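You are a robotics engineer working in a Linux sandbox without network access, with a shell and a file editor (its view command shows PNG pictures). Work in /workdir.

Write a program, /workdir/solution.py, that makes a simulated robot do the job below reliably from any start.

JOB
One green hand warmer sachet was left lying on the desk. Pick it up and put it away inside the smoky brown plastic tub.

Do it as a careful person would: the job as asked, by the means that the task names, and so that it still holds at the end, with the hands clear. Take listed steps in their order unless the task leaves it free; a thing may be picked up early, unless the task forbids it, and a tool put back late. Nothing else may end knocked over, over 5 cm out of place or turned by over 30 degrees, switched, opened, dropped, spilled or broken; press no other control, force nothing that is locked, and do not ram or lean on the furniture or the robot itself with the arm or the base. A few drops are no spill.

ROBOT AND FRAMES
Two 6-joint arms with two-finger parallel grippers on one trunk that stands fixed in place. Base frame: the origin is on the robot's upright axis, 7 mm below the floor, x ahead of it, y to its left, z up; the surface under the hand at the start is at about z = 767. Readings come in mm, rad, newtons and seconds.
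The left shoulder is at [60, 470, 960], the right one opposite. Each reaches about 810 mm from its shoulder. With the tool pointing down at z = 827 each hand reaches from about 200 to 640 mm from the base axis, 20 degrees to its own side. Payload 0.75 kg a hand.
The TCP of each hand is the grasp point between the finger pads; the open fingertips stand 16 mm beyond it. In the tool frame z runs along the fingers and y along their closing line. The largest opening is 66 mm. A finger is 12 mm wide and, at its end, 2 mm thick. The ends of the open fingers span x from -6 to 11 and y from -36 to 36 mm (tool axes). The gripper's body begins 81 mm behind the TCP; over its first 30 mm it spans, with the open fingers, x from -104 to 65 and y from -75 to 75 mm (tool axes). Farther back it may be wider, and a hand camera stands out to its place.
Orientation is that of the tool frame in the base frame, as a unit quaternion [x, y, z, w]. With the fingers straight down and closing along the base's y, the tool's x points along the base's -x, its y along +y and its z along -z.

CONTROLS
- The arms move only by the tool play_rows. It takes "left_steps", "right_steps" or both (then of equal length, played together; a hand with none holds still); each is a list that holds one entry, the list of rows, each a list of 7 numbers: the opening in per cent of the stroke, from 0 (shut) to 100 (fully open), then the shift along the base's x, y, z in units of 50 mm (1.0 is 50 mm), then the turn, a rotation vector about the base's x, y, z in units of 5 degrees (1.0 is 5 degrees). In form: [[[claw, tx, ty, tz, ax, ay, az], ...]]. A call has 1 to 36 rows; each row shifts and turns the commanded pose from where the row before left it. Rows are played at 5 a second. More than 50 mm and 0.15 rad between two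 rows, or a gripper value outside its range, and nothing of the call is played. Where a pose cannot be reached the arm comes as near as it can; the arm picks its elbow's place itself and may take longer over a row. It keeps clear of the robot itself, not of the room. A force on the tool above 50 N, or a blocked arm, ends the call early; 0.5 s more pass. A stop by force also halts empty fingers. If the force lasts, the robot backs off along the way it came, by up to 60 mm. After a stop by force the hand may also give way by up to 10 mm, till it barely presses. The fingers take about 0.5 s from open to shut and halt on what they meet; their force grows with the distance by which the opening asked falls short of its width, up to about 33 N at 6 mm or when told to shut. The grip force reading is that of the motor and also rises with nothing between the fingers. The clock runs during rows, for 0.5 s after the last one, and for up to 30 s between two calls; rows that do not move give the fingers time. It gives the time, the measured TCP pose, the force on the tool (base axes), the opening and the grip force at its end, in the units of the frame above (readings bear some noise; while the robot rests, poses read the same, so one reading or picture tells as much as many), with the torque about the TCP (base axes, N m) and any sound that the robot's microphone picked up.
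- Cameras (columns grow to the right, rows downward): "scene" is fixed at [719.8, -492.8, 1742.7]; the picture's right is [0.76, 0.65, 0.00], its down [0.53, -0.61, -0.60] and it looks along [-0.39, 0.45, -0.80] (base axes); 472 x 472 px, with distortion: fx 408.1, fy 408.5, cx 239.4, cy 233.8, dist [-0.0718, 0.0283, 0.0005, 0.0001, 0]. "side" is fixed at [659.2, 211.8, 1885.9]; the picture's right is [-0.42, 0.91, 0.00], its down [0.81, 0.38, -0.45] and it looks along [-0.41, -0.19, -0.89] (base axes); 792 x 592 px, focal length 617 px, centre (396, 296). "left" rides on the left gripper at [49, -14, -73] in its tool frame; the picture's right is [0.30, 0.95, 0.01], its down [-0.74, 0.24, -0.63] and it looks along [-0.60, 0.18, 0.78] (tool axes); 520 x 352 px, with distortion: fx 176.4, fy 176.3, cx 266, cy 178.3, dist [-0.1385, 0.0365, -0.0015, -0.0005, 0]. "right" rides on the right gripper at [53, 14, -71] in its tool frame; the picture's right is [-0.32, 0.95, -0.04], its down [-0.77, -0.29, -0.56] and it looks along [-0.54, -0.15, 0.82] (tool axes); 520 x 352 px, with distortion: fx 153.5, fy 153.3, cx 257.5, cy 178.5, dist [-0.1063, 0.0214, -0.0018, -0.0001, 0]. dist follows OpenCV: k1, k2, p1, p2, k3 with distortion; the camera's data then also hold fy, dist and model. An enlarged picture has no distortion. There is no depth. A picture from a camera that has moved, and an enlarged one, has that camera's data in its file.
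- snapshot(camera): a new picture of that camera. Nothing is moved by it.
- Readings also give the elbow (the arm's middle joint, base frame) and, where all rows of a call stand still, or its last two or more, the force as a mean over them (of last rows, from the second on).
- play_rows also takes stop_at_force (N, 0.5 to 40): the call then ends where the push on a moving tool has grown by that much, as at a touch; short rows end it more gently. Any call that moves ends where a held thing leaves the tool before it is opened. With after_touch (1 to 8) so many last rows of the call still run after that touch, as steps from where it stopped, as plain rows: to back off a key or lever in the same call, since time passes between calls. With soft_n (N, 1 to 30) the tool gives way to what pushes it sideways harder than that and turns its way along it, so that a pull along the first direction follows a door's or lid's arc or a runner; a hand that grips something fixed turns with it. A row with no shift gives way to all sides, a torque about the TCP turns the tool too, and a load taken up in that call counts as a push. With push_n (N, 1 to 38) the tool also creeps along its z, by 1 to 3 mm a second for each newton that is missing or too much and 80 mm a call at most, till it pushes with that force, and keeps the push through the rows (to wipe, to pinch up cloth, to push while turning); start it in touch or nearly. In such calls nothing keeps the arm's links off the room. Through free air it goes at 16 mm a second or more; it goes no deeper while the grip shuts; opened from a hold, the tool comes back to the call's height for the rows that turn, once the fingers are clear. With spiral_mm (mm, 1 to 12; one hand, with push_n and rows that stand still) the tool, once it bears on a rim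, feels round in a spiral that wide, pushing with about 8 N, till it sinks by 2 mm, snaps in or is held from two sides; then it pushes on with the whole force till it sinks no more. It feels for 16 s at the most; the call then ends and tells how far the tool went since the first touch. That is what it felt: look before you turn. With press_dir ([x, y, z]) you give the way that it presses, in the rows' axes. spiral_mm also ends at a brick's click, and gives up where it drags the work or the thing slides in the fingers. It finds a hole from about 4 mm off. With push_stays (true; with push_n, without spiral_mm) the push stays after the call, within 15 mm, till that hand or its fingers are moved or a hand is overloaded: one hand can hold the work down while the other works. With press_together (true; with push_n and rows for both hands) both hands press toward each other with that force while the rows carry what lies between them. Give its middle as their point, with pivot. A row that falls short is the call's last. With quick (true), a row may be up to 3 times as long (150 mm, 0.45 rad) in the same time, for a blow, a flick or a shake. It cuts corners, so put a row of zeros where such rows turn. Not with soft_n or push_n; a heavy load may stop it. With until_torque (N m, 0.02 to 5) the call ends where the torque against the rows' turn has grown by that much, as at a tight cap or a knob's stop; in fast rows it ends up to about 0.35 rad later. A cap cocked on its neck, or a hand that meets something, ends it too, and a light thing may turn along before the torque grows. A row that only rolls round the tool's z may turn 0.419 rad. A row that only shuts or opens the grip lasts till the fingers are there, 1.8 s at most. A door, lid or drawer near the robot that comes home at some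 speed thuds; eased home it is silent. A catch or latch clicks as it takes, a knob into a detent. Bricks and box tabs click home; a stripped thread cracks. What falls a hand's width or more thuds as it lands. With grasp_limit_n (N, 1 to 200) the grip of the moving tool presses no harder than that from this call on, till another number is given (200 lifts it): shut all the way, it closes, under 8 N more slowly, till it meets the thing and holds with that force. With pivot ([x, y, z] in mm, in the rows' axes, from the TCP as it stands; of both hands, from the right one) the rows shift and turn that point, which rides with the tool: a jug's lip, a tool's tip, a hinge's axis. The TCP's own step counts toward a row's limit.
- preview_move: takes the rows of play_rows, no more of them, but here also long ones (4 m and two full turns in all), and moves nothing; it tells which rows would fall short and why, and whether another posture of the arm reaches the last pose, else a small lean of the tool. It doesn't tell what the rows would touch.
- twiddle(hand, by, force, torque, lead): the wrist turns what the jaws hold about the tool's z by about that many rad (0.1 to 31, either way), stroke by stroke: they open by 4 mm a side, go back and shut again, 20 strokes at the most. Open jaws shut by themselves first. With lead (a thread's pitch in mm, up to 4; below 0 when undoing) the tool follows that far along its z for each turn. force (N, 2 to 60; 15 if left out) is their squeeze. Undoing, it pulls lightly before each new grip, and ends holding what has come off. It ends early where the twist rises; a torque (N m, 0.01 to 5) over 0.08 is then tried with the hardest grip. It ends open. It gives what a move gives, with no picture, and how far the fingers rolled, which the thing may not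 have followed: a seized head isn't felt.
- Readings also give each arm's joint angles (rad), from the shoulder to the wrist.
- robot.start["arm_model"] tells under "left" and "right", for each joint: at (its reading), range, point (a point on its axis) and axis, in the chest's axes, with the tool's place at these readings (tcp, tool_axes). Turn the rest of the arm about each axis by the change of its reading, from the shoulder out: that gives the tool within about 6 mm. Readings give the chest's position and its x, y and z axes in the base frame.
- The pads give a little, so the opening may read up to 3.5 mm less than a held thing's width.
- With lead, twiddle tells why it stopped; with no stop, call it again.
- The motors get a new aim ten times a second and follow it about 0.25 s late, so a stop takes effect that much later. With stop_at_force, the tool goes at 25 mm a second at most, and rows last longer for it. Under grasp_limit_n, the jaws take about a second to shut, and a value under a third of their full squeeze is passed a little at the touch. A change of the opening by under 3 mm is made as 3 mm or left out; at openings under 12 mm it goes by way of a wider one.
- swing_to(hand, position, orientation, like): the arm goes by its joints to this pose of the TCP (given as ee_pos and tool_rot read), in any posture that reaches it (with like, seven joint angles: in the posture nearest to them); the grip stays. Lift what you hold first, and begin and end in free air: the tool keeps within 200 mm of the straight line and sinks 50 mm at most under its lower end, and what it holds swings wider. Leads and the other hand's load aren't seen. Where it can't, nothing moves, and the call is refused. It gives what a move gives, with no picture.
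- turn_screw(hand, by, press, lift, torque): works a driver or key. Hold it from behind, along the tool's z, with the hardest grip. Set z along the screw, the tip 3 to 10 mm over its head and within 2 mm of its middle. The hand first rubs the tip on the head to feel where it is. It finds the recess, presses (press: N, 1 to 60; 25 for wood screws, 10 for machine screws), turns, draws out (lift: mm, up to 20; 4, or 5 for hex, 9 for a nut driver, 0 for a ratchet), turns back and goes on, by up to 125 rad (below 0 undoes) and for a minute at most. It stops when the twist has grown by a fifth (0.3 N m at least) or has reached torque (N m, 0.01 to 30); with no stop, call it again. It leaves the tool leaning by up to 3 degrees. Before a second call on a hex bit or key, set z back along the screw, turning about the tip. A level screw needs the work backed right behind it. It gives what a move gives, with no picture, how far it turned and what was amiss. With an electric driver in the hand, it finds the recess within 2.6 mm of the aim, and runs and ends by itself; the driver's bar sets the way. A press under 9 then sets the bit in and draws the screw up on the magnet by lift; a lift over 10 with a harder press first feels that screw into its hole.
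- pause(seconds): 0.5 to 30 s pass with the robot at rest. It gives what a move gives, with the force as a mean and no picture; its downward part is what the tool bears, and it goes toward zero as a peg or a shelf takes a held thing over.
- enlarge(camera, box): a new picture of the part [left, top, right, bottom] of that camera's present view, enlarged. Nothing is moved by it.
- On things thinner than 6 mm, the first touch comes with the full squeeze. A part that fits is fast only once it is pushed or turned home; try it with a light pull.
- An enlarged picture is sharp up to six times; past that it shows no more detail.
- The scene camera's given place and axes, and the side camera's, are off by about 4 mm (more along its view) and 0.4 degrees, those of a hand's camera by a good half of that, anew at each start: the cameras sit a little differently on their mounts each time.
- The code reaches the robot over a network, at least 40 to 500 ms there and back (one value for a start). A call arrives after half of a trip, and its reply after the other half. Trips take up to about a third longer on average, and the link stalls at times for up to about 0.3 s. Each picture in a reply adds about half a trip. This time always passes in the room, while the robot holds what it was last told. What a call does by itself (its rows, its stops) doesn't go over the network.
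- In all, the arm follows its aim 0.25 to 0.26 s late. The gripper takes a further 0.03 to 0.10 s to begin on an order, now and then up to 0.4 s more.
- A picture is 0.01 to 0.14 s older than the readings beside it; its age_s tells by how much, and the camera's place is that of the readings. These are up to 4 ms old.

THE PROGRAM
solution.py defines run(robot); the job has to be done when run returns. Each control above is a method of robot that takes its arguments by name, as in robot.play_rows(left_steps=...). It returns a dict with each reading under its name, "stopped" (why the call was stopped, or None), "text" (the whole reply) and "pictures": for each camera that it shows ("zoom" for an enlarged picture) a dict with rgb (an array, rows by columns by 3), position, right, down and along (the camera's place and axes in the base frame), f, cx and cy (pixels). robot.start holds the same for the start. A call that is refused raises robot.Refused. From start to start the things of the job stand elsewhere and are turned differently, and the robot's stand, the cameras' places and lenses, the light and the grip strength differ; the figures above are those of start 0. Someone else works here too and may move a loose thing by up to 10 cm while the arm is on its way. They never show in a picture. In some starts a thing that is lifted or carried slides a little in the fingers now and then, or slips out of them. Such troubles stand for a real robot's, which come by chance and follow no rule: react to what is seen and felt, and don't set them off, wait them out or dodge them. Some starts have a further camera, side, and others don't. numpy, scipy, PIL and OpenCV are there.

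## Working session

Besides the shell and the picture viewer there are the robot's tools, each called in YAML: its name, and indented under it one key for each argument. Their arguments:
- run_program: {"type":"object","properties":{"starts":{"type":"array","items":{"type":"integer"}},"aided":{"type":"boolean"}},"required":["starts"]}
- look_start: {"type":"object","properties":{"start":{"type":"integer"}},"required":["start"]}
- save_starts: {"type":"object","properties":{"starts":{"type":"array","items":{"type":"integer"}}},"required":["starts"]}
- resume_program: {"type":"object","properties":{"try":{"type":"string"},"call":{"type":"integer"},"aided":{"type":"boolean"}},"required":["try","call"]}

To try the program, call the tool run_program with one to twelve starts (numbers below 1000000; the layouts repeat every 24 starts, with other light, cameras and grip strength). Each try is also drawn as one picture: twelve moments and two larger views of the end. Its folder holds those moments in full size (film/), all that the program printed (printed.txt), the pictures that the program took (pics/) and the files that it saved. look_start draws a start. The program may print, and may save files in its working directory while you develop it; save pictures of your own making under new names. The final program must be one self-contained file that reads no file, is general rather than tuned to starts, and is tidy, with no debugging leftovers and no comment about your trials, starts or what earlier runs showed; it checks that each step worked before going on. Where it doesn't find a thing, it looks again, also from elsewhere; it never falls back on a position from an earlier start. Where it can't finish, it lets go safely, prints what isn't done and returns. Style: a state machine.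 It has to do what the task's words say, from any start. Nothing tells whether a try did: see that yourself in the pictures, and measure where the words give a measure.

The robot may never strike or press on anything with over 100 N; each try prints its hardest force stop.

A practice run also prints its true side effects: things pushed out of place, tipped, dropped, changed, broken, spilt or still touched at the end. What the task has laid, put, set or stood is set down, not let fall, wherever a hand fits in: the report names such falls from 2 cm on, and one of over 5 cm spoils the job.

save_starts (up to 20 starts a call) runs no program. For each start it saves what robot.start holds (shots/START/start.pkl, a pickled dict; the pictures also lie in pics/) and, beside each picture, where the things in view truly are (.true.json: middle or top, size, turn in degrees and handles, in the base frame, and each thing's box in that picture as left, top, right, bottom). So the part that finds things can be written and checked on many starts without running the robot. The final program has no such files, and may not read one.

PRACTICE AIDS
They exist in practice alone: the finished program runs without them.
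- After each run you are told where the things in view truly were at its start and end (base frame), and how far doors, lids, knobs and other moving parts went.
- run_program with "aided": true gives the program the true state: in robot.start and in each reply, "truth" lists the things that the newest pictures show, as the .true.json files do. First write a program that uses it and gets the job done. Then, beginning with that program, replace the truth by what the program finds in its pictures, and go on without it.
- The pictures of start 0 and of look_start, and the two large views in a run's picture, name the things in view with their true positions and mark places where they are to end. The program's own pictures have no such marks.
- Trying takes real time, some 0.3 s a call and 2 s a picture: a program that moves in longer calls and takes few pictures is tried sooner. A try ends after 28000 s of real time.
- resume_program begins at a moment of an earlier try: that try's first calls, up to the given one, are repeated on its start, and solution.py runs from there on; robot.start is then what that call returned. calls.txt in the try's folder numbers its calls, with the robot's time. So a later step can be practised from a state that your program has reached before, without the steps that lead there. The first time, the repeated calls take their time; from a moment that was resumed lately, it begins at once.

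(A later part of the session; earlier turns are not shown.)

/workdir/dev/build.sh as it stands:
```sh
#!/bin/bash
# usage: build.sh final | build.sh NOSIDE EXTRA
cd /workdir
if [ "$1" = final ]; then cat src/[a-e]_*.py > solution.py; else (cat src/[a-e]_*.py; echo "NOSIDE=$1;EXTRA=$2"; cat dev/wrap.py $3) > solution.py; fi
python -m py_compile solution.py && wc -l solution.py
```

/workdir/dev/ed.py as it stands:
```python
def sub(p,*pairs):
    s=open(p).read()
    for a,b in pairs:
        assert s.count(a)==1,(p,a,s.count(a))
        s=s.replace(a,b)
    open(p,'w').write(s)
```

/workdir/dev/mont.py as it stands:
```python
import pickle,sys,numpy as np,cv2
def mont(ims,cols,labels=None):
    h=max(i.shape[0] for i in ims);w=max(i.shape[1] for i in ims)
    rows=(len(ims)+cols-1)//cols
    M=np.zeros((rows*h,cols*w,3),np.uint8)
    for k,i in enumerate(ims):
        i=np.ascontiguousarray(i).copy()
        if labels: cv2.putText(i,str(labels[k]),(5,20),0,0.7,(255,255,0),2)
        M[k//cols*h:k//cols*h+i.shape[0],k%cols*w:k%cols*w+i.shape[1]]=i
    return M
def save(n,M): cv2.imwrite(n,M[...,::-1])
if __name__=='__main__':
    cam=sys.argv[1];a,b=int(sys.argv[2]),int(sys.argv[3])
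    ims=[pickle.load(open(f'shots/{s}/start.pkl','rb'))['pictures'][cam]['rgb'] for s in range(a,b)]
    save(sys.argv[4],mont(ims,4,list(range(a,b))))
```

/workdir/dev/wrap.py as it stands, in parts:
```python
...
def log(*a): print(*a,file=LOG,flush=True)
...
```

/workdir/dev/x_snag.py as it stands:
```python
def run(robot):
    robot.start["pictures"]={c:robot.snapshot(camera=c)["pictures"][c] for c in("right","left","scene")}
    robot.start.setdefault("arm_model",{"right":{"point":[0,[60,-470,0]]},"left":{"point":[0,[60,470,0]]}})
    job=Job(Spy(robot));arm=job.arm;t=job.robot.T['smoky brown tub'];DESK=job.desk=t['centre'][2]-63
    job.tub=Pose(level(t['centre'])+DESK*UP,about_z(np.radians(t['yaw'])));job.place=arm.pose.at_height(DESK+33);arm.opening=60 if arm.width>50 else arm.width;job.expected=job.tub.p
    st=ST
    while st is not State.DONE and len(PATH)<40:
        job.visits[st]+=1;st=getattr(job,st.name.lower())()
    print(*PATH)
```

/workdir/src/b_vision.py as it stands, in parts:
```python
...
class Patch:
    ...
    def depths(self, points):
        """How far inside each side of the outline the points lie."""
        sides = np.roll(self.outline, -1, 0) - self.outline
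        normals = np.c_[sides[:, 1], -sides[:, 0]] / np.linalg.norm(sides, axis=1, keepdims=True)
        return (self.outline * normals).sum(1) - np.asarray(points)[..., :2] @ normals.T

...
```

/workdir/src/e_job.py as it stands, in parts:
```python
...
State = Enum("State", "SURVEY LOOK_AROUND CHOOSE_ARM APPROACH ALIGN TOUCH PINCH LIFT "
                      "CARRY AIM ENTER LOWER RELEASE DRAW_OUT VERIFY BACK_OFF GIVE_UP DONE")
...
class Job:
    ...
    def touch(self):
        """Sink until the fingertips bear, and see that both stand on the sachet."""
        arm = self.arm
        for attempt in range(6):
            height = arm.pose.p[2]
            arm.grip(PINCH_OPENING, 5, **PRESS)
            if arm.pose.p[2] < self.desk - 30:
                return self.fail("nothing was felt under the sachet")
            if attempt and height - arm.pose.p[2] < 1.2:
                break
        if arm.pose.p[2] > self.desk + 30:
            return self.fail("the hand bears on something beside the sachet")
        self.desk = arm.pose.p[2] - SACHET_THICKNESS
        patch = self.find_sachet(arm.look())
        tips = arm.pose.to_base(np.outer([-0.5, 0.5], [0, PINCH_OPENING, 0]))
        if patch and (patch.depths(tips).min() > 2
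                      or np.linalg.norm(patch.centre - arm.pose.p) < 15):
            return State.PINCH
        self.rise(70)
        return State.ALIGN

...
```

```bash
cd /workdir && sed -n '/^PINCH/,$p' runs/063_start511/log.txt | sed -E 's/ F \[[^]]*\]//; s/\[0\. 0\. 0\.\] //; s/ T \[.*//' | grep -v moved | cut -c1-150 | head -66; grep "  sachet" runs/063_start511/log.txt | tail -12; python - <<'E'
import sys,glob,os,re,json; sys.path.insert(0,'/workdir/dev')
from mont import *
fs=[f for f in sorted(glob.glob('runs/063_start511/pics/*t.png')) if '000_' not in f][2:14]
save('dev/s511.png',mont([cv2.resize(cv2.imread(f)[...,::-1],None,fx=.7,fy=.7,interpolation=cv2.INTER_AREA) for f in fs],4,[os.path.basename(f) for f in fs]))
E
```

```text
PINCH
    21 r 36.9 -> [528.0, -67.5, 776.8] w 11.5 4.1  S [545.0, -56.0, 766.0]
    22 r 38.6 -> [528.1, -67.1, 776.4] w 9.3 6.8  S [546.0, -56.0, 766.0]
LIFT
    23 r 41.4 [ -0.9  -0.8 206.3] -> [518.7, -74.2, 837.1] w 8.3 0.6 HELD! S [520.0, -66.0, 807.0]
    24 r 44.2 [  8.5   6.3 145.6] -> [527.7, -65.0, 964.3] w 8.3 1.0  S [531.0, -56.0, 935.0]
    25 r 45.5 [-0.5 -2.9 18.4] -> [528.7, -66.7, 981.4] w 8.3 1.2  S [533.0, -56.0, 953.0]
  sachet 26 None
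CARRY
    29 r 52.2 [-178.7  106.2    1.7] -> [350.8, 37.4, 998.3] w 8.0 0.0  S [512.0, -45.0, 763.0]
    30 r 53.5 [ -0.8   2.1 -15.2] -> [350.9, 39.2, 971.1] w 8.0 0.0  S [512.0, -45.0, 763.0]
    32 r 56.3 -> [350.6, 38.7, 970.9] w 0.0 0.1  S [512.0, -45.0, 763.0]
  FAIL the sachet slipped out of the fingers
  place [-6.   6.  34.9] [220.7   3.5  -2.    0. ] desk 758 tubz 758
BACK_OFF
  sachet 33 [531.2 -36.2 762.1] share 1.01 tips [-158.8 -105.3]
    34 r 58.8 -> [350.6, 38.7, 970.9] w 0.0 0.0  S [512.0, -45.0, 763.0]
    35 r 60.5 -> [350.4, 38.7, 971.8] w 60.2 0.0  S [512.0, -45.0, 763.0]
    36 r 68.5 [ -63.9 -479.7  166.8] -> [290.3, -438.7, 1158.4] w 60.2 0.0  S [512.0, -45.0, 763.0]
    37 r 70.0 [ -4.  -28.9   7.4] -> [285.8, -466.3, 1168.2] w 60.2 0.2  S [512.0, -45.0, 763.0]
SURVEY
  sachet 39 [512.8 -40.7 762.1] share 0.98 tips [-468.1 -416.5]
  tub [356.7  46.8 758.1] 135 0.48
  tub [352.4  51.9 758.1] 134 0.59
CHOOSE_ARM
APPROACH
    40 r 81.0 [ 251.5  403.5 -305.4] -> [532.2, -67.6, 869.2] w 60.2 0.0  S [512.0, -45.0, 763.0]
  grasp [535.9 -39.3 762.1] [93.5 34.9  2.1 -0. ] [ 1.   0.1 -0. ] err [ -3.6 -20.8  92.8]
ALIGN
  sachet 41 [516.5 -49.8 762.1] share 0.89 tips [ 9.8 22. ]
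    44 r 85.7 [  6.3  17.4 -79.8] -> [537.8, -52.4, 785.5] w 60.2 0.0  S [512.0, -45.0, 763.0]
  sachet 45 [516.5 -59.8 762.1] share 0.67 tips [ 6.5 19.4]
  grasp [535.3 -42.6 750.7] [93.5 34.9  2.1 -0. ] [ 1.   0.1 -0. ] err [ 2.1 -2.7 20.3]
TOUCH
    48 r 89.2 -> [538.2, -51.9, 776.4] w 59.5 0.0  S [514.0, -44.0, 763.0]
    49 r 91.1 -> [538.7, -51.7, 776.3] w 59.2 0.0  S [514.0, -44.0, 763.0]
  sachet 50 [516.2 -62.1 761.8] share 0.57 tips [-8.8 17.1]
    51 r 93.7 [ 0.  0. 66.] -> [532.4, -56.2, 804.0] w 60.2 0.0  S [509.0, -47.0, 763.0]
    52 r 95.4 [ 6.3  4.5 38.3] -> [541.0, -49.7, 839.9] w 60.2 0.1  S [509.0, -47.0, 763.0]
ALIGN
  sachet 53 [513.1 -50.4 761.8] share 0.84 tips [ 6.8 32. ]
    56 r 99.4 [ -4.2   0.5 -52.5] -> [541.2, -46.5, 820.7] w 60.2 0.1  S [509.0, -47.0, 763.0]
    57 r 101.2 [ -4.4  -2.7 -33.3] -> [536.0, -49.9, 786.3] w 60.2 0.1  S [509.0, -47.0, 763.0]
  sachet 58 [514.  -59.3 761.8] share 0.72 tips [ 6.8 19.7]
  grasp [531.5 -45.4 752.3] [93.5 34.9  2.1 -0. ] [ 1.   0.1 -0. ] err [ 3.9  2.6 19.4]
TOUCH
    61 r 104.8 -> [536.2, -48.6, 777.6] w 59.8 0.1  S [510.0, -46.0, 763.0]
    62 r 106.6 -> [537.1, -47.5, 777.4] w 59.5 0.1  S [510.0, -45.0, 763.0]
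  sachet 63 [517.  -62.3 762.9] share 0.59 tips [-2.3  9.2]
    64 r 109.2 [ 0.  0. 66.] -> [530.8, -50.8, 805.1] w 60.2 0.0  S [506.0, -47.0, 763.0]
    65 r 110.9 [ 6.3  3.3 38.3] -> [536.9, -47.0, 838.8] w 60.2 0.1  S [506.0, -47.0, 763.0]
ALIGN
  sachet 66 [510.9 -51.2 762.9] share 0.82 tips [ 6.5 28.4]
    69 r 115.1 [ -5.3 -14.4 -41.3] -> [536.3, -59.3, 824.2] w 60.2 0.1  S [506.0, -47.0, 763.0]
    70 r 116.8 [ -4.7  -2.1 -26.7] -> [533.7, -61.4, 808.7] w 60.2 0.1  S [506.0, -47.0, 763.0]
  sachet 71 [511.3 -58.5 762.9] share 0.76 tips [ 2.3 33.3]
    74 r 120.6 [ -4.9   9.2 -22. ] -> [526.1, -55.4, 780.2] w 60.2 0.0  S [506.0, -47.0, 763.0]
  sachet 75 [508.4 -65.  762.9] share 0.59 tips [-1.2 19.6]
  grasp [528.1 -45.8 750.9] [93.5 34.9  2.1 -0. ] [ 1.   0.1 -0. ] err [-2.6 -2.5 14.7]
TOUCH
    78 r 124.6 -> [528.3, -53.2, 776.5] w 58.6 0.1  S [507.0, -44.0, 763.0]
    79 r 126.4 -> [528.3, -53.2, 776.5] w 58.6 0.1  S [507.0, -44.0, 763.0]
  sachet 80 [509.3 -63.1 762. ] share 0.56 tips [-8.1 19.3]
    81 r 129.0 [ 0.  0. 66.] -> [520.9, -56.5, 802.1] w 59.8 0.1  S [501.0, -48.0, 763.0]
    82 r 130.7 [ 7.4  3.3 40.4] -> [529.0, -50.1, 839.7] w 59.8 0.0  S [501.0, -48.0, 763.0]
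ALIGN
  sachet 178 [497.6 -76.3 762.9] share 0.59 tips [-2.4 12.8]
  sachet 181 [488.3 -63.  762.9] share 0.78 tips [-2.7 26.7]
  sachet 186 [486.8 -71.1 762.9] share 0.76 tips [ 7.8 33.6]
  sachet 192 [483.1 -77.7 761.8] share 0.59 tips [-8.6 23.5]
  sachet 195 [484.2 -67.7 761.8] share 0.85 tips [ 8.3 36.4]
  sachet 200 [484.5 -76.2 761.8] share 0.71 tips [ 7.9 26.7]
  sachet 205 [485.8 -76.2 762.1] share 0.66 tips [ 0.7 23.4]
  sachet 208 [477.2 -66.9 762.1] share 0.81 tips [ 0.5 32.5]
  sachet 213 [477.  -77.1 762.1] share 0.70 tips [ 3.9 22.4]
  sachet 218 [480.5 -76.1 763.3] share 0.62 tips [ 0.3 18.4]
  sachet 221 [476.7 -64.7 763.3] share 0.81 tips [ 4.4 34.6]
  sachet 226 [476.8 -75.4 763.3] share 0.69 tips [ 2.5 20.6]
```

View /workdir/dev/s511.png

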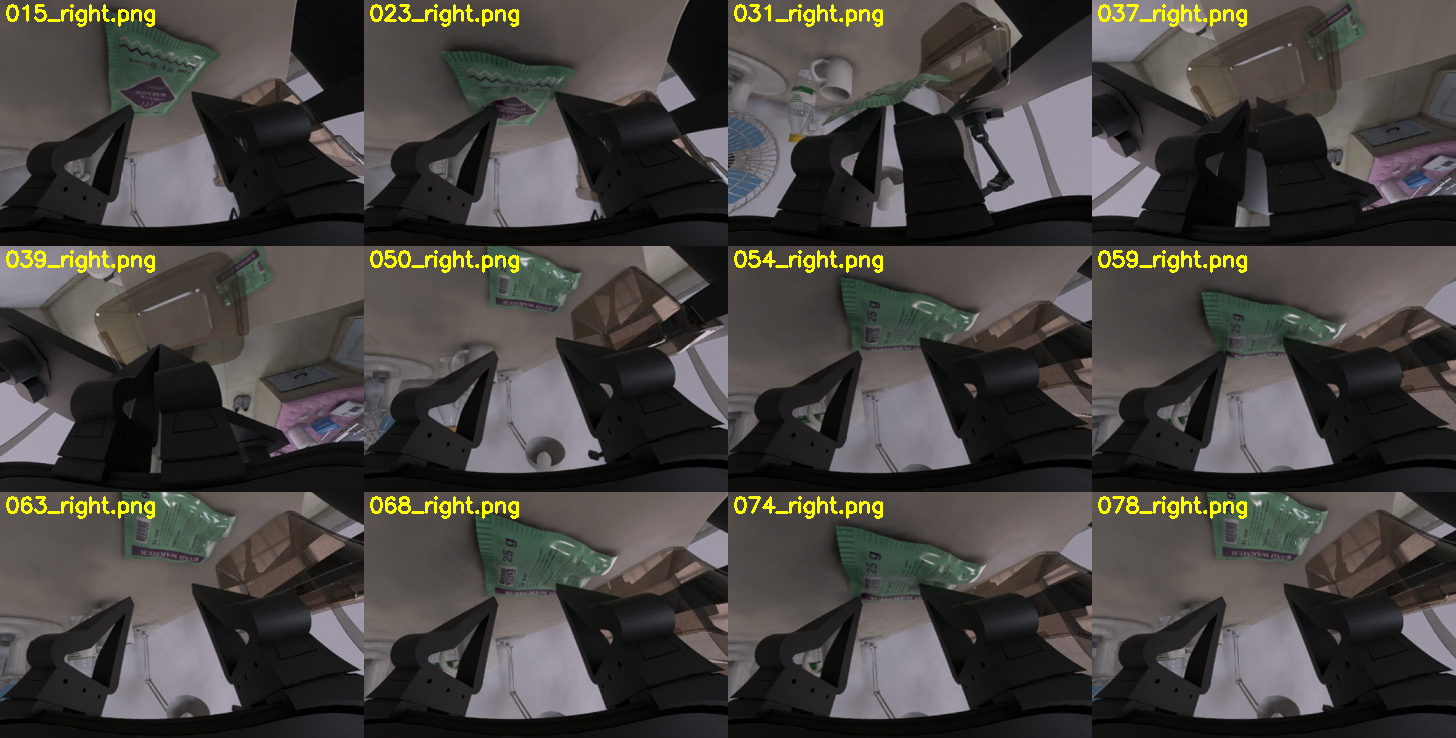

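```bash
cd /workdir && python - <<'E'
import sys; sys.path.insert(0,'dev')
from ed import sub
sub('src/e_job.py',
 ('''        """Sink until the fingertips bear, and see that both stand on the sachet."""
''','''        """Sink until the fingertips bear, and see that both stand on the sachet.

        Print along its edge makes the green too small, so each repeat asks for less.
        """
'''),
 ('''        if patch and (patch.depths(tips).min() > 2
''','''        repeats = self.visits[State.TOUCH] - self.visits[State.PINCH] - 1
        if patch and (patch.depths(tips).min() > 2 - 6 * repeats
'''))
E
echo 'ST=State.SURVEY' > dev/v5.py; dev/build.sh 0 0 "dev/x_snag.py dev/v5.py"
```

```text
1090 solution.py
```

resume_program:
  try: "063_start511"
  call: 37
  aided: true

```text
start 511: the program ran to its end; ended at 148 s after 35 calls; force stops 0; side effects: warmer was dropped, not set down; hand warmer sachet was let fall 19 cm into its place; picture: runs/064_start511/film.png
truly, at the start (base frame, mm): hand warmer sachet middle [542.0, -62.0, 762.0], turned -27.0 degrees; smoky brown tub middle [351.0, 49.0, 820.0], turned 135.0 degrees
truly, at the end (base frame, mm): hand warmer sachet middle [359.0, 41.0, 768.0]; smoky brown tub middle [351.0, 49.0, 820.0], turned 135.0 degrees
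truly, parts that move: side unit top drawer slides from 0 (shut) to 360 (open) mm: 0 at the start, 0 to 0 on the way, 0 at the end; desk fan speed dial turns from 0 (shut) to 120 (open) degrees: 0 at the start, 0 to 0 on the way, 0 at the end; side unit middle drawer slides from 0 (shut) to 360 (open) mm: 58.6 at the start, 58.6 to 58.6 on the way, 58.6 at the end; desk fan vanes turns from 0 (shut) to 180 (open) degrees: 0 at the start, 0 to 0 on the way, 0 at the end
Done: the sachet lies in the tub.
sur cho R app ali tou pin lif car ! bac sur cho R ver
```

```bash
cd /workdir && cat dev/holds.py | head -30; python - <<'E'
import glob,re
import numpy as np
R=[]
for f in sorted(glob.glob('runs/0[3-6]*/log.txt')):
    st=None;cur=None
    for l in open(f):
        if re.match('[A-Z_]+$',l.strip()):
            st=l.strip()
            if st=='LIFT': cur={'f':f[5:17],'rows':[]};R.append(cur)
            elif st not in('CARRY','AIM','ENTER'): cur=None
        m=re.search(r'-> (\[.*?\]) F .* w (\S+) (\S+) .*S (\[.*?\]) T',l)
        if m and cur is not None:
            cur['rows'].append((st,float(m[2]),float(m[3]),np.linalg.norm(np.subtract(eval(m[1]),eval(m[4])))))
ok=[];lost=[]
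for r in R:
    L=[x for x in r['rows'] if x[0]=='LIFT'];C=[x for x in r['rows'] if x[0]!='LIFT']
    if L and C and L[-1][3]<90 and 6.5<L[-1][1]<11:
        (lost if max(x[3] for x in C)>100 else ok).append((L[-1][2],round(L[-1][3]),r['f']))
print('kept',len(ok),sorted(x[0] for x in ok));print('lost',lost)
E
```

```text
import re,glob,sys,numpy as np
pat=re.compile(r'^\s+(\d+) ([rl]) ([\d.]+) \[(.*?)\] -> \[(.*?)\] F \[(.*?)\] w (\S+) (\S+) (.*?)S (\[.*?\]|None)')
for f in sorted(sum((glob.glob(g+'/log.txt') for g in sys.argv[1:]),[])):
    st=None;R=[]
    for l in open(f):
        if re.match(r'^[A-Z_]+$',l.strip()): st=l.strip()
        m=pat.match(l)
        if m: R.append((st,float(m[3]),np.array(eval('['+m[5]+']')),float(m[7]),float(m[8]),'left the' in m[9],np.array(eval(m[10]) or [0,0,0])))
    P=[r for r in R if r[0]=='PINCH'];H=[r for r in R if r[0] in('LIFT','CARRY','AIM','ENTER','LOWER')];E=[r for r in R if r[0]=='RELEASE']
    if not(P and H): continue
    print(f.split('/')[1].replace('start',''),' '.join('%.1f%s'%(r[3],'!'*r[5]) for r in P),'| %ds w %.1f>%.1f f %.0f hang %d>%d'%(H[-1][1]-P[-1][1],H[0][3],H[-1][3],np.median([r[4] for r in H]),np.linalg.norm(H[1][2]-H[1][6]),np.linalg.norm(H[-3][2]-H[-3][6])))
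kept 41 [0.0, 0.1, 0.1, 0.1, 0.1, 0.1, 0.2, 0.3, 0.3, 0.3, 0.4, 0.4, 0.4, 0.4, 0.4, 0.5, 0.6, 0.7, 0.7, 0.8, 0.8, 1.0, 1.1, 1.2, 1.2, 1.2, 1.4, 1.4, 1.5, 2.4, 2.4, 2.6, 3.2, 3.3, 3.4, 3.7, 3.8, 4.3, 4.5, 4.6, 4.7]
lost [(1.2, 31, '063_start511'), (0.5, 43, '064_start511')]
```

```bash
cd /workdir && wc -l src/*.py && cat src/a_head.py src/c_arm.py
```

```text
   82 src/a_head.py
  258 src/b_vision.py
  195 src/c_arm.py
  117 src/d_plan.py
  366 src/e_job.py
 1018 total
"""Put the green hand warmer sachet into the smoky brown tub.

The sachet is wider than the gripper but soft, so a fold of it is pinched up. It is
carried hanging, and lowered onto the tub's floor before the fingers open.
Lengths are in mm, in the base frame unless said otherwise.
"""
from collections import Counter, namedtuple
from enum import Enum

import cv2
import numpy as np
from scipy.spatial.transform import Rotation as Rot

UP = np.array([0.0, 0.0, 1.0])
DESK_GUESS = 760.0                  # a desk's usual height; replaced by touch
SACHET_SIZE = (118.0, 82.0)
SACHET_THICKNESS = 4.0              # as pressed by the fingertips
TUB_HEIGHT = 122.0
TUB_RIM = (116.0, 77.0, 26.0)       # half length, half width, corner radius
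TUB_MOUTH = (110.0, 72.0, 22.0)
TUB_FOOT = (92.0, 54.0, 18.0)
TUB_HANDLES = (127.0, 42.0, 4.0)


# ---------------------------------------------------------------- geometry

class Pose(namedtuple("Pose", "p R")):
    """A frame, given by its origin and its rotation."""

    def to_base(self, points):
        return self.R.apply(points) + self.p

    def to_local(self, points):
        return self.R.inv().apply(np.asarray(points) - self.p)

    def shifted(self, step):
        return Pose(self.p + step, self.R)

    def at_height(self, z):
        return Pose(np.r_[self.p[:2], z], self.R)

    def turned(self, turn, pivot):
        return Pose(pivot + turn.apply(self.p - pivot), turn * self.R)


def unit(v):
    return np.asarray(v, float) / max(np.linalg.norm(v), 1e-9)


def level(v):
    return np.asarray(v, float) * [1, 1, 0]


def about_z(angle):
    return Rot.from_rotvec(np.multiply.outer(angle, UP))


def heading(v):
    return np.arctan2(v[1], v[0])


def grid(*axes):
    return np.stack(np.meshgrid(*axes, indexing="ij"), -1).reshape(-1, len(axes)).astype(float)


def rounded_outline(half_length, half_width, radius):
    a = np.radians(np.add.outer([0, 90, 180, 270], np.linspace(0.1, 89.9, 7))).ravel()
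    ring = np.c_[np.cos(a), np.sin(a)]
    return np.sign(ring) * [half_length - radius, half_width - radius] + radius * ring


def rounded_distance(x, y, half_length, half_width, radius):
    """Signed distance from a rounded rectangle, negative inside."""
    qx, qy = abs(x) - half_length + radius, abs(y) - half_width + radius
    outside = np.hypot(np.maximum(qx, 0), np.maximum(qy, 0))
    return outside + np.minimum(np.maximum(qx, qy), 0) - radius


def hull(points):
    """Convex hull of 2-D points, counter-clockwise."""
    return cv2.convexHull(np.ascontiguousarray(points, np.float32))[:, 0]


# -------------------------------------------------------------------- arms

DOWN = Rot.from_quat([0, 1, 0, 0])
TIP = np.array([2.5, 0.0, 16.0])        # middle of the fingertips, from the TCP
WRIST = np.array([-2.5, 0.0, -216.0])   # from the fingertips
LINK = 303.0                            # upper arm and forearm alike
REACH = 596.0                           # shoulder to wrist, short of a straight elbow
SAG = 35.0                              # the wrist hangs up to this far under its aim
ELBOW = 3                               # among the joint angles
STRAIGHT = 0.2                          # the elbow's angle with the arm straight
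STROKE = 66.0


def tool_turn(yaw, lean):
    """Fingers down, turned by yaw about the vertical, then leaned by a level rotation vector."""
    return Rot.from_rotvec(lean) * about_z(yaw) * DOWN


def steps_along(path):
    """The TCP's shifts and turns from pose to pose, and a last step at rest."""
    steps = []
    for a, b in zip(path, path[1:]):
        shift, turn = b.to_base(-TIP) - a.to_base(-TIP), (b.R * a.R.inv()).as_rotvec()
        parts = int(max(np.linalg.norm(shift) / 40, np.linalg.norm(turn) / 0.13)) + 1
        steps += [np.r_[shift, turn] / parts] * parts
    return steps + [np.zeros(6)]


class Arm:
    """One arm. Its poses are those of the fingertips, with the tool's axes."""

    def __init__(self, robot, side):
        self.robot, self.side, self.reading = robot, side, robot.start
        self.opening = STROKE
        self.skew = Rot.identity()      # the hand's true axes in the axes that are read
        self.aim = self.read_turn       # the commanded orientation
        self.shoulder = np.add(robot.start["chest position"],
                               robot.start["arm_model"][side]["point"][1])
        picture = robot.start["pictures"][side]
        self.camera = self.pose.to_local(picture["position"])
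        self.gaze = self.pose.R.inv().apply(picture["along"])

    @property
    def read_turn(self):
        return Rot.from_quat(self.reading[self.side + "_tool_rot"])

    @property
    def pose(self):
        turn = self.read_turn
        return Pose(self.reading[self.side + "_ee_pos"] + turn.apply(TIP), turn * self.skew)

    @property
    def joints(self):
        return np.array(self.reading[self.side + "_joint angles"])

    @property
    def width(self):
        return self.reading[self.side + "_width"]

    @property
    def grip_force(self):
        return self.reading[self.side + "_gripper_force"]

    def look(self):
        view, hand = View(self.robot.snapshot(camera=self.side)["pictures"][self.side]), self.pose
        view.turn(hand.R * self.skew * hand.R.inv(), hand.p)
        return view

    def true_up(self, thing, view):
        """Correct hand and view by an upright thing that seems to lean; give its true pose."""
        hand, error = self.pose, Rot.from_rotvec(np.cross(thing.R.apply(UP), UP))
        self.skew = self.skew * hand.R.inv() * error * hand.R
        view.turn(error, hand.p)
        return thing.turned(error, hand.p)

    def body(self, opening):
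        """Points on the outside of fingers, rail, wrist and both camera housings."""
        y = opening / 2
        edges = [([-8, y + 2, 0], [-32, y + 27, -71], 5), ([8, y + 2, 0], [31, y + 27, -71], 5),
                 ([-27, 75, -96], [26, 75, -96], 3), ([-27, 75, -118], [26, 75, -118], 3),
                 ([-29, 56, -96], [-37, 0, -96], 4), ([28, 56, -96], [34, 0, -96], 4),
                 ([-98, 26, -114], [-57, 26, -134], 4), ([-107, 26, -134], [-98, 0, -114], 2),
                 ([26, 30, -120], [26, 30, -216], 4), ([-35, 30, -120], [-30, 30, -216], 4)]
        half = np.vstack([np.linspace(*edge) for edge in edges])
        housing = np.array([[7, 8, 0], [14, 8, -12], [-5, 8, -8]])
        return np.vstack([half, half * [1, -1, 1],
                          self.camera + housing, self.camera + housing * [1, -1, 1]])

    def outward(self, point):
        return unit(level(point - self.shoulder))

    def stretch(self, pose):
        return np.linalg.norm(pose.to_base(WRIST) + SAG * UP - self.shoulder)

    def reaches(self, tips, turn, reach=REACH):
        """Whether the wrist is within reach and bent enough to stay steerable."""
        wrist = np.atleast_2d(tips) + turn.apply(WRIST) + SAG * UP - self.shoulder
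        far, flat = np.linalg.norm(wrist, axis=1), np.linalg.norm(wrist[:, :2], axis=1)
        forearm = np.arctan2(wrist[:, 2], flat) - np.arccos(np.minimum(far / (2 * LINK), 1))
        fingers = turn.apply(UP)
        bend = forearm - np.arctan2(fingers[2], wrist[:, :2] @ fingers[:2] / flat)
        return (far <= reach) & (flat > 170) & (bend > 0.3)

    def within_reach(self, pose):
        """The pose, leaned outward about the fingertips as far as the arm's length needs."""
        step = Rot.from_rotvec(0.005 * np.cross(self.outward(pose.p), UP))
        for _ in range(240):
            if self.stretch(pose) <= REACH:
                break
            pose = Pose(pose.p, step * pose.R)
        return pose

    def coordinates(self, pose):
        """Position, yaw and lean; the yaw is kept within half a turn of the arm's own."""
        fingers = pose.R.apply(UP)
        lean = unit(np.cross(-UP, fingers)) * np.arccos(np.clip(-fingers[2], -1, 1))
        yaw = heading((Rot.from_rotvec(-lean) * pose.R).apply([-1, 0, 0]))
        own = heading(self.outward(pose.p))
        return np.r_[pose.p, own + (yaw - own + np.pi) % (2 * np.pi) - np.pi, lean]

    def roll(self, pose):
        return self.coordinates(pose)[3] - heading(self.outward(pose.p))

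    def play(self, steps, **options):
        """Play steps (shift in mm, turn in rad); False if the robot stopped them.

        Rows turn the aim, not the hand that trails it, so their axes are set off by that lag.
        """
        for part in np.split(np.array(steps), range(36, len(steps), 36)):
            lag = self.aim * self.read_turn.inv()
            turns = lag.apply(part[:, 3:])
            claw = np.full(len(part), 100 * self.opening / STROKE)
            rows = np.c_[claw, part[:, :3] / 50, np.degrees(turns) / 5].tolist()
            self.reading = self.robot.play_rows(**{self.side + "_steps": [rows]}, **options)
            if self.reading["stopped"]:
                self.aim = self.read_turn
                return False
            for turn in turns:
                self.aim = Rot.from_rotvec(turn) * self.aim
            if "out of reach" in self.reading["text"]:
                self.aim = self.read_turn
        return True

    def grip(self, opening, rows=3, **options):
        self.opening = opening
        return self.play(np.zeros((rows, 6)), **options)

    def bend_elbow(self):
        """Free an elbow that has gone past straight: raise the arm, straighten it, then bend it."""
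        hand, axis = self.pose, np.cross(UP, self.outward(self.pose.to_base(WRIST)))
        self.play(steps_along([hand.turned(Rot.from_rotvec(angle * axis), self.shoulder)
                               for angle in np.linspace(0, -0.35, 12)]))
        if self.pose.p[2] < hand.p[2] + 150:
            return
        self.play([np.r_[20 * unit(self.pose.to_base(WRIST) - self.shoulder), 0, 0, 0]] * 2)
        bent = self.pose.turned(Rot.from_rotvec(0.42 * axis), self.reading[self.side + "_elbow"])
        self.aim = bent.R * self.skew.inv()
        self.reading = self.robot.swing_to(
            hand=self.side, position=bent.to_base(-TIP).tolist(),
            orientation=self.aim.as_quat().tolist(), like=(self.joints + np.eye(7)[ELBOW]).tolist())

    def move(self, *waypoints, pace=25.0, tolerance=14.0, tries=4):
        """Go through the waypoints at pace mm a row; False if the hand did not get there.

        The soft joints leave the hand short, and the robot stops when a light hold seems lost
        to it, so what remains of the path is played again.
        """
        path, marks = [], [self.coordinates(pose) for pose in (self.pose, *waypoints)]
        for a, b in zip(marks, marks[1:]):
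            count = max(np.linalg.norm(b[:3] - a[:3]) / pace, np.linalg.norm(b[3:] - a[3:]) / 0.11)
            for c in np.linspace(a, b, int(count) + 2)[1:]:
                path.append(self.within_reach(Pose(c[:3], tool_turn(c[3], c[4:]))))
        for _ in range(tries + 8):
            played = self.play(steps_along([self.pose] + path))
            if self.joints[ELBOW] < STRAIGHT:
                self.bend_elbow()
                return False
            if not played and "held thing" not in self.reading["stopped"]:
                return False
            tries -= played
            gaps = np.array([np.linalg.norm(pose.p - self.pose.p) for pose in path])
            angles = np.array([(pose.R * self.pose.R.inv()).magnitude() for pose in path])
            if played and gaps[-1] <= tolerance or tries == 0:
                break
            path = path[min(np.argmin(gaps + 40 * angles) + 1, len(path) - 1):]
        return gaps[-1] <= tolerance + 10

    def stand_by(self, bearing=0, distance=220):
        """Hold the hand high, that far from the shoulder and so many degrees toward the middle."""
        yaw = -np.sign(self.shoulder[1]) * np.radians(bearing)
        rest = Pose(self.shoulder + about_z(yaw).apply([distance, 0, 170]), about_z(yaw) * DOWN)
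        self.skew = Rot.identity()
        if np.linalg.norm(self.pose.p - rest.p) > 50:
            self.move(self.pose.shifted(40 * UP), rest, pace=30, tolerance=45)
```

```bash
cd /workdir && cat src/d_plan.py
```

```text
# ---------------------------------------------------------------- planning

PINCH_OPENING = 60.0
HEM = 12.0                  # how far inside the sachet's end the outer finger comes down
PINCH_TILT = 15             # degrees: the fingertips' corners catch the sachet best
RELEASE_OPENING = 60.0
SET_DOWN_HEIGHT = 33.0      # of the fingertips, when the hanging end rests on the ground
ROLLS = np.arange(-160, 161, 10)

Grasp = namedtuple("Grasp", "pose end shortfall")   # end: the way to the sachet's pinched end
Plan = namedtuple("Plan", "choice cost")
NO_PLAN = Plan(None, np.inf)


def grasp_on(arm, patch, turn, end):
    """The pinch with both fingers on the sachet, as near one of its ends as reach allows."""
    offset = max(patch.edge(end, HEM) - PINCH_OPENING / 2, 0.0)
    pose = Pose(patch.centre + offset * end, turn)
    shortfall = max(arm.stretch(pose) + 8 - REACH, 0)
    return Grasp(pose.shifted(-shortfall * arm.outward(pose.p)), end, shortfall)


def viewpoint(pinch):
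    """The pose as straight over a pinch as still lets the hand's camera see the whole sachet."""
    x, _, z = pinch.R.inv().apply(UP)
    return Pose(pinch.to_base([np.clip(-80 * x / z, -36, -21), 0, -80]), pinch.R)


def tub_clearance(tub, points):
    """The least distance of points from the tub, taken as a block as wide as its rim."""
    x, y, z = tub.to_local(points).T
    aside = np.minimum(rounded_distance(x, y, *TUB_RIM), rounded_distance(x, y, *TUB_HANDLES))
    return np.maximum(aside, z - TUB_HEIGHT).min()


def crowding(pinch, body, tub):
    """The cost of coming close to desk or tub, on the whole way down to a pinch."""
    way = np.linspace(pinch.to_base(body), viewpoint(pinch).to_base(body), 3)
    from_tub = tub_clearance(tub, np.vstack(way))
    from_desk = pinch.R.apply(body[body[:, 2] < -60])[:, 2].min()
    if min(from_tub, from_desk) < 10:
        return np.inf
    return 0.08 * max(42 - from_tub, 0) ** 2 + 2 * max(30 - from_desk, 0)


def plan_grasp(arm, patch, tub, place, missed_ends):
    """The best reachable pinch: along the sachet, over bare desk and clear of the tub."""
    body, best = arm.body(PINCH_OPENING), NO_PLAN
    for roll in np.radians(ROLLS):
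        yaw = heading(arm.outward(patch.centre)) + roll
        across, closing = about_z(yaw).apply([[1, 0, 0], [0, 1, 0]])
        for end in (closing, -closing):
            hold_cost = (0.35 * (patch.extent(across) + patch.extent(-across))
                         - 0.4 * min(patch.edge(end) + patch.extent(-end), SACHET_SIZE[0])
                         - 40 * bare_share(patch, patch.centre + patch.edge(end, HEM) * end)
                         + 5 * abs(roll - arm.roll(place))
                         + sum(12 * max(end @ missed, 0) ** 8 for missed in missed_ends))
            for tilt in range(-50, 51, 5):
                grasp = grasp_on(arm, patch, tool_turn(yaw, np.radians(tilt) * closing), end)
                cost = hold_cost + 0.02 * (abs(tilt) - PINCH_TILT) ** 2 + 2 * grasp.shortfall
                if cost < best.cost and patch.depths(grasp.pose.p).min() > HEM:
                    cost += crowding(grasp.pose, body, tub)
                    if cost < best.cost and arm.reaches(*grasp.pose)[0]:
                        best = Plan(grasp, cost)
    return best


def lowest_heights(spots, points, margins):
    """How low the fingertips may sink at each spot with each margin to the tub (tub frame)."""
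    x, y = spots[:, :1] + points[:, 0], spots[:, 1:] + points[:, 1]
    from_mouth = rounded_distance(x, y, *TUB_MOUTH)
    from_rim = rounded_distance(x, y, TUB_HANDLES[0], *TUB_RIM[1:])
    for margin in margins:
        ground = np.clip(((from_mouth + margin) / 19 + 1) * TUB_HEIGHT, 3, TUB_HEIGHT + margin)
        ground[from_rim > 2 * margin] = 2 * margin
        yield np.maximum((ground - points[:, 2]).max(1), SET_DOWN_HEIGHT)


def plan_place(arm, tub, like=None, leeway=0):
    """The reachable hand pose that takes the sachet to the tub's floor with most room to spare.

    With like, the hand is turned by no more than leeway degrees from that pose.
    """
    if like is None:
        own = heading(arm.outward(tub.p))
        roll, out, aside = np.radians(grid(ROLLS, range(0, 57, 4), (-10, 0, 10))).T
        turns = tool_turn(own + roll, about_z(own).apply(np.c_[aside, -out, 0 * out]))
        squint = np.arccos(-turns.apply(arm.gaze)[:, 2].clip(-1, 1))
        efforts = (12 * np.hypot(out, aside) + 1.5 * abs(roll - arm.roll(arm.pose))
                   + 35 * np.maximum(squint - 0.7, 0))
    else:
        nudges = np.radians(grid(*[np.linspace(-leeway, leeway, 5)] * 3))
        turns = Rot.from_rotvec(nudges * [1, 1, 0.5]) * like.R
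        efforts = 12 * np.linalg.norm(nudges, axis=1)
    body, sachet = arm.body(RELEASE_OPENING), grid((-48, 48), (-30, 30), [0])
    floor = grid(range(-66, 67, 6), range(-30, 31, 6), [SET_DOWN_HEIGHT])
    best = NO_PLAN
    for i in np.argsort(efforts):
        if efforts[i] > best.cost:
            break
        spots = floor[arm.reaches(tub.to_base(floor), turns[i], REACH + 6), :2]
        if len(spots) == 0:
            continue
        turn = tub.R.inv() * turns[i]
        heights = np.array([*lowest_heights(spots, turn.apply(body), (7, 13, 22))])
        corners = spots[:, None] + turn.apply(sachet)[:, :2]
        overlap = rounded_distance(*corners.T, *TUB_FOOT).clip(0).max(0)
        tips = tub.to_base(np.c_[spots, heights[0]])
        costs = ([0.6, 0.5, 0.25] @ (heights - SET_DOWN_HEIGHT) + 0.3 * overlap
                 + 0.05 * np.linalg.norm(spots * [1, 2], axis=1) + efforts[i])
        costs[~arm.reaches(tips, turns[i], REACH - 15)] += 2
        costs[~arm.reaches(tips, turns[i])] = np.inf
        if costs.min() < best.cost:
            best = Plan(Pose(tips[costs.argmin()], turns[i]), costs.min())
    return best
```

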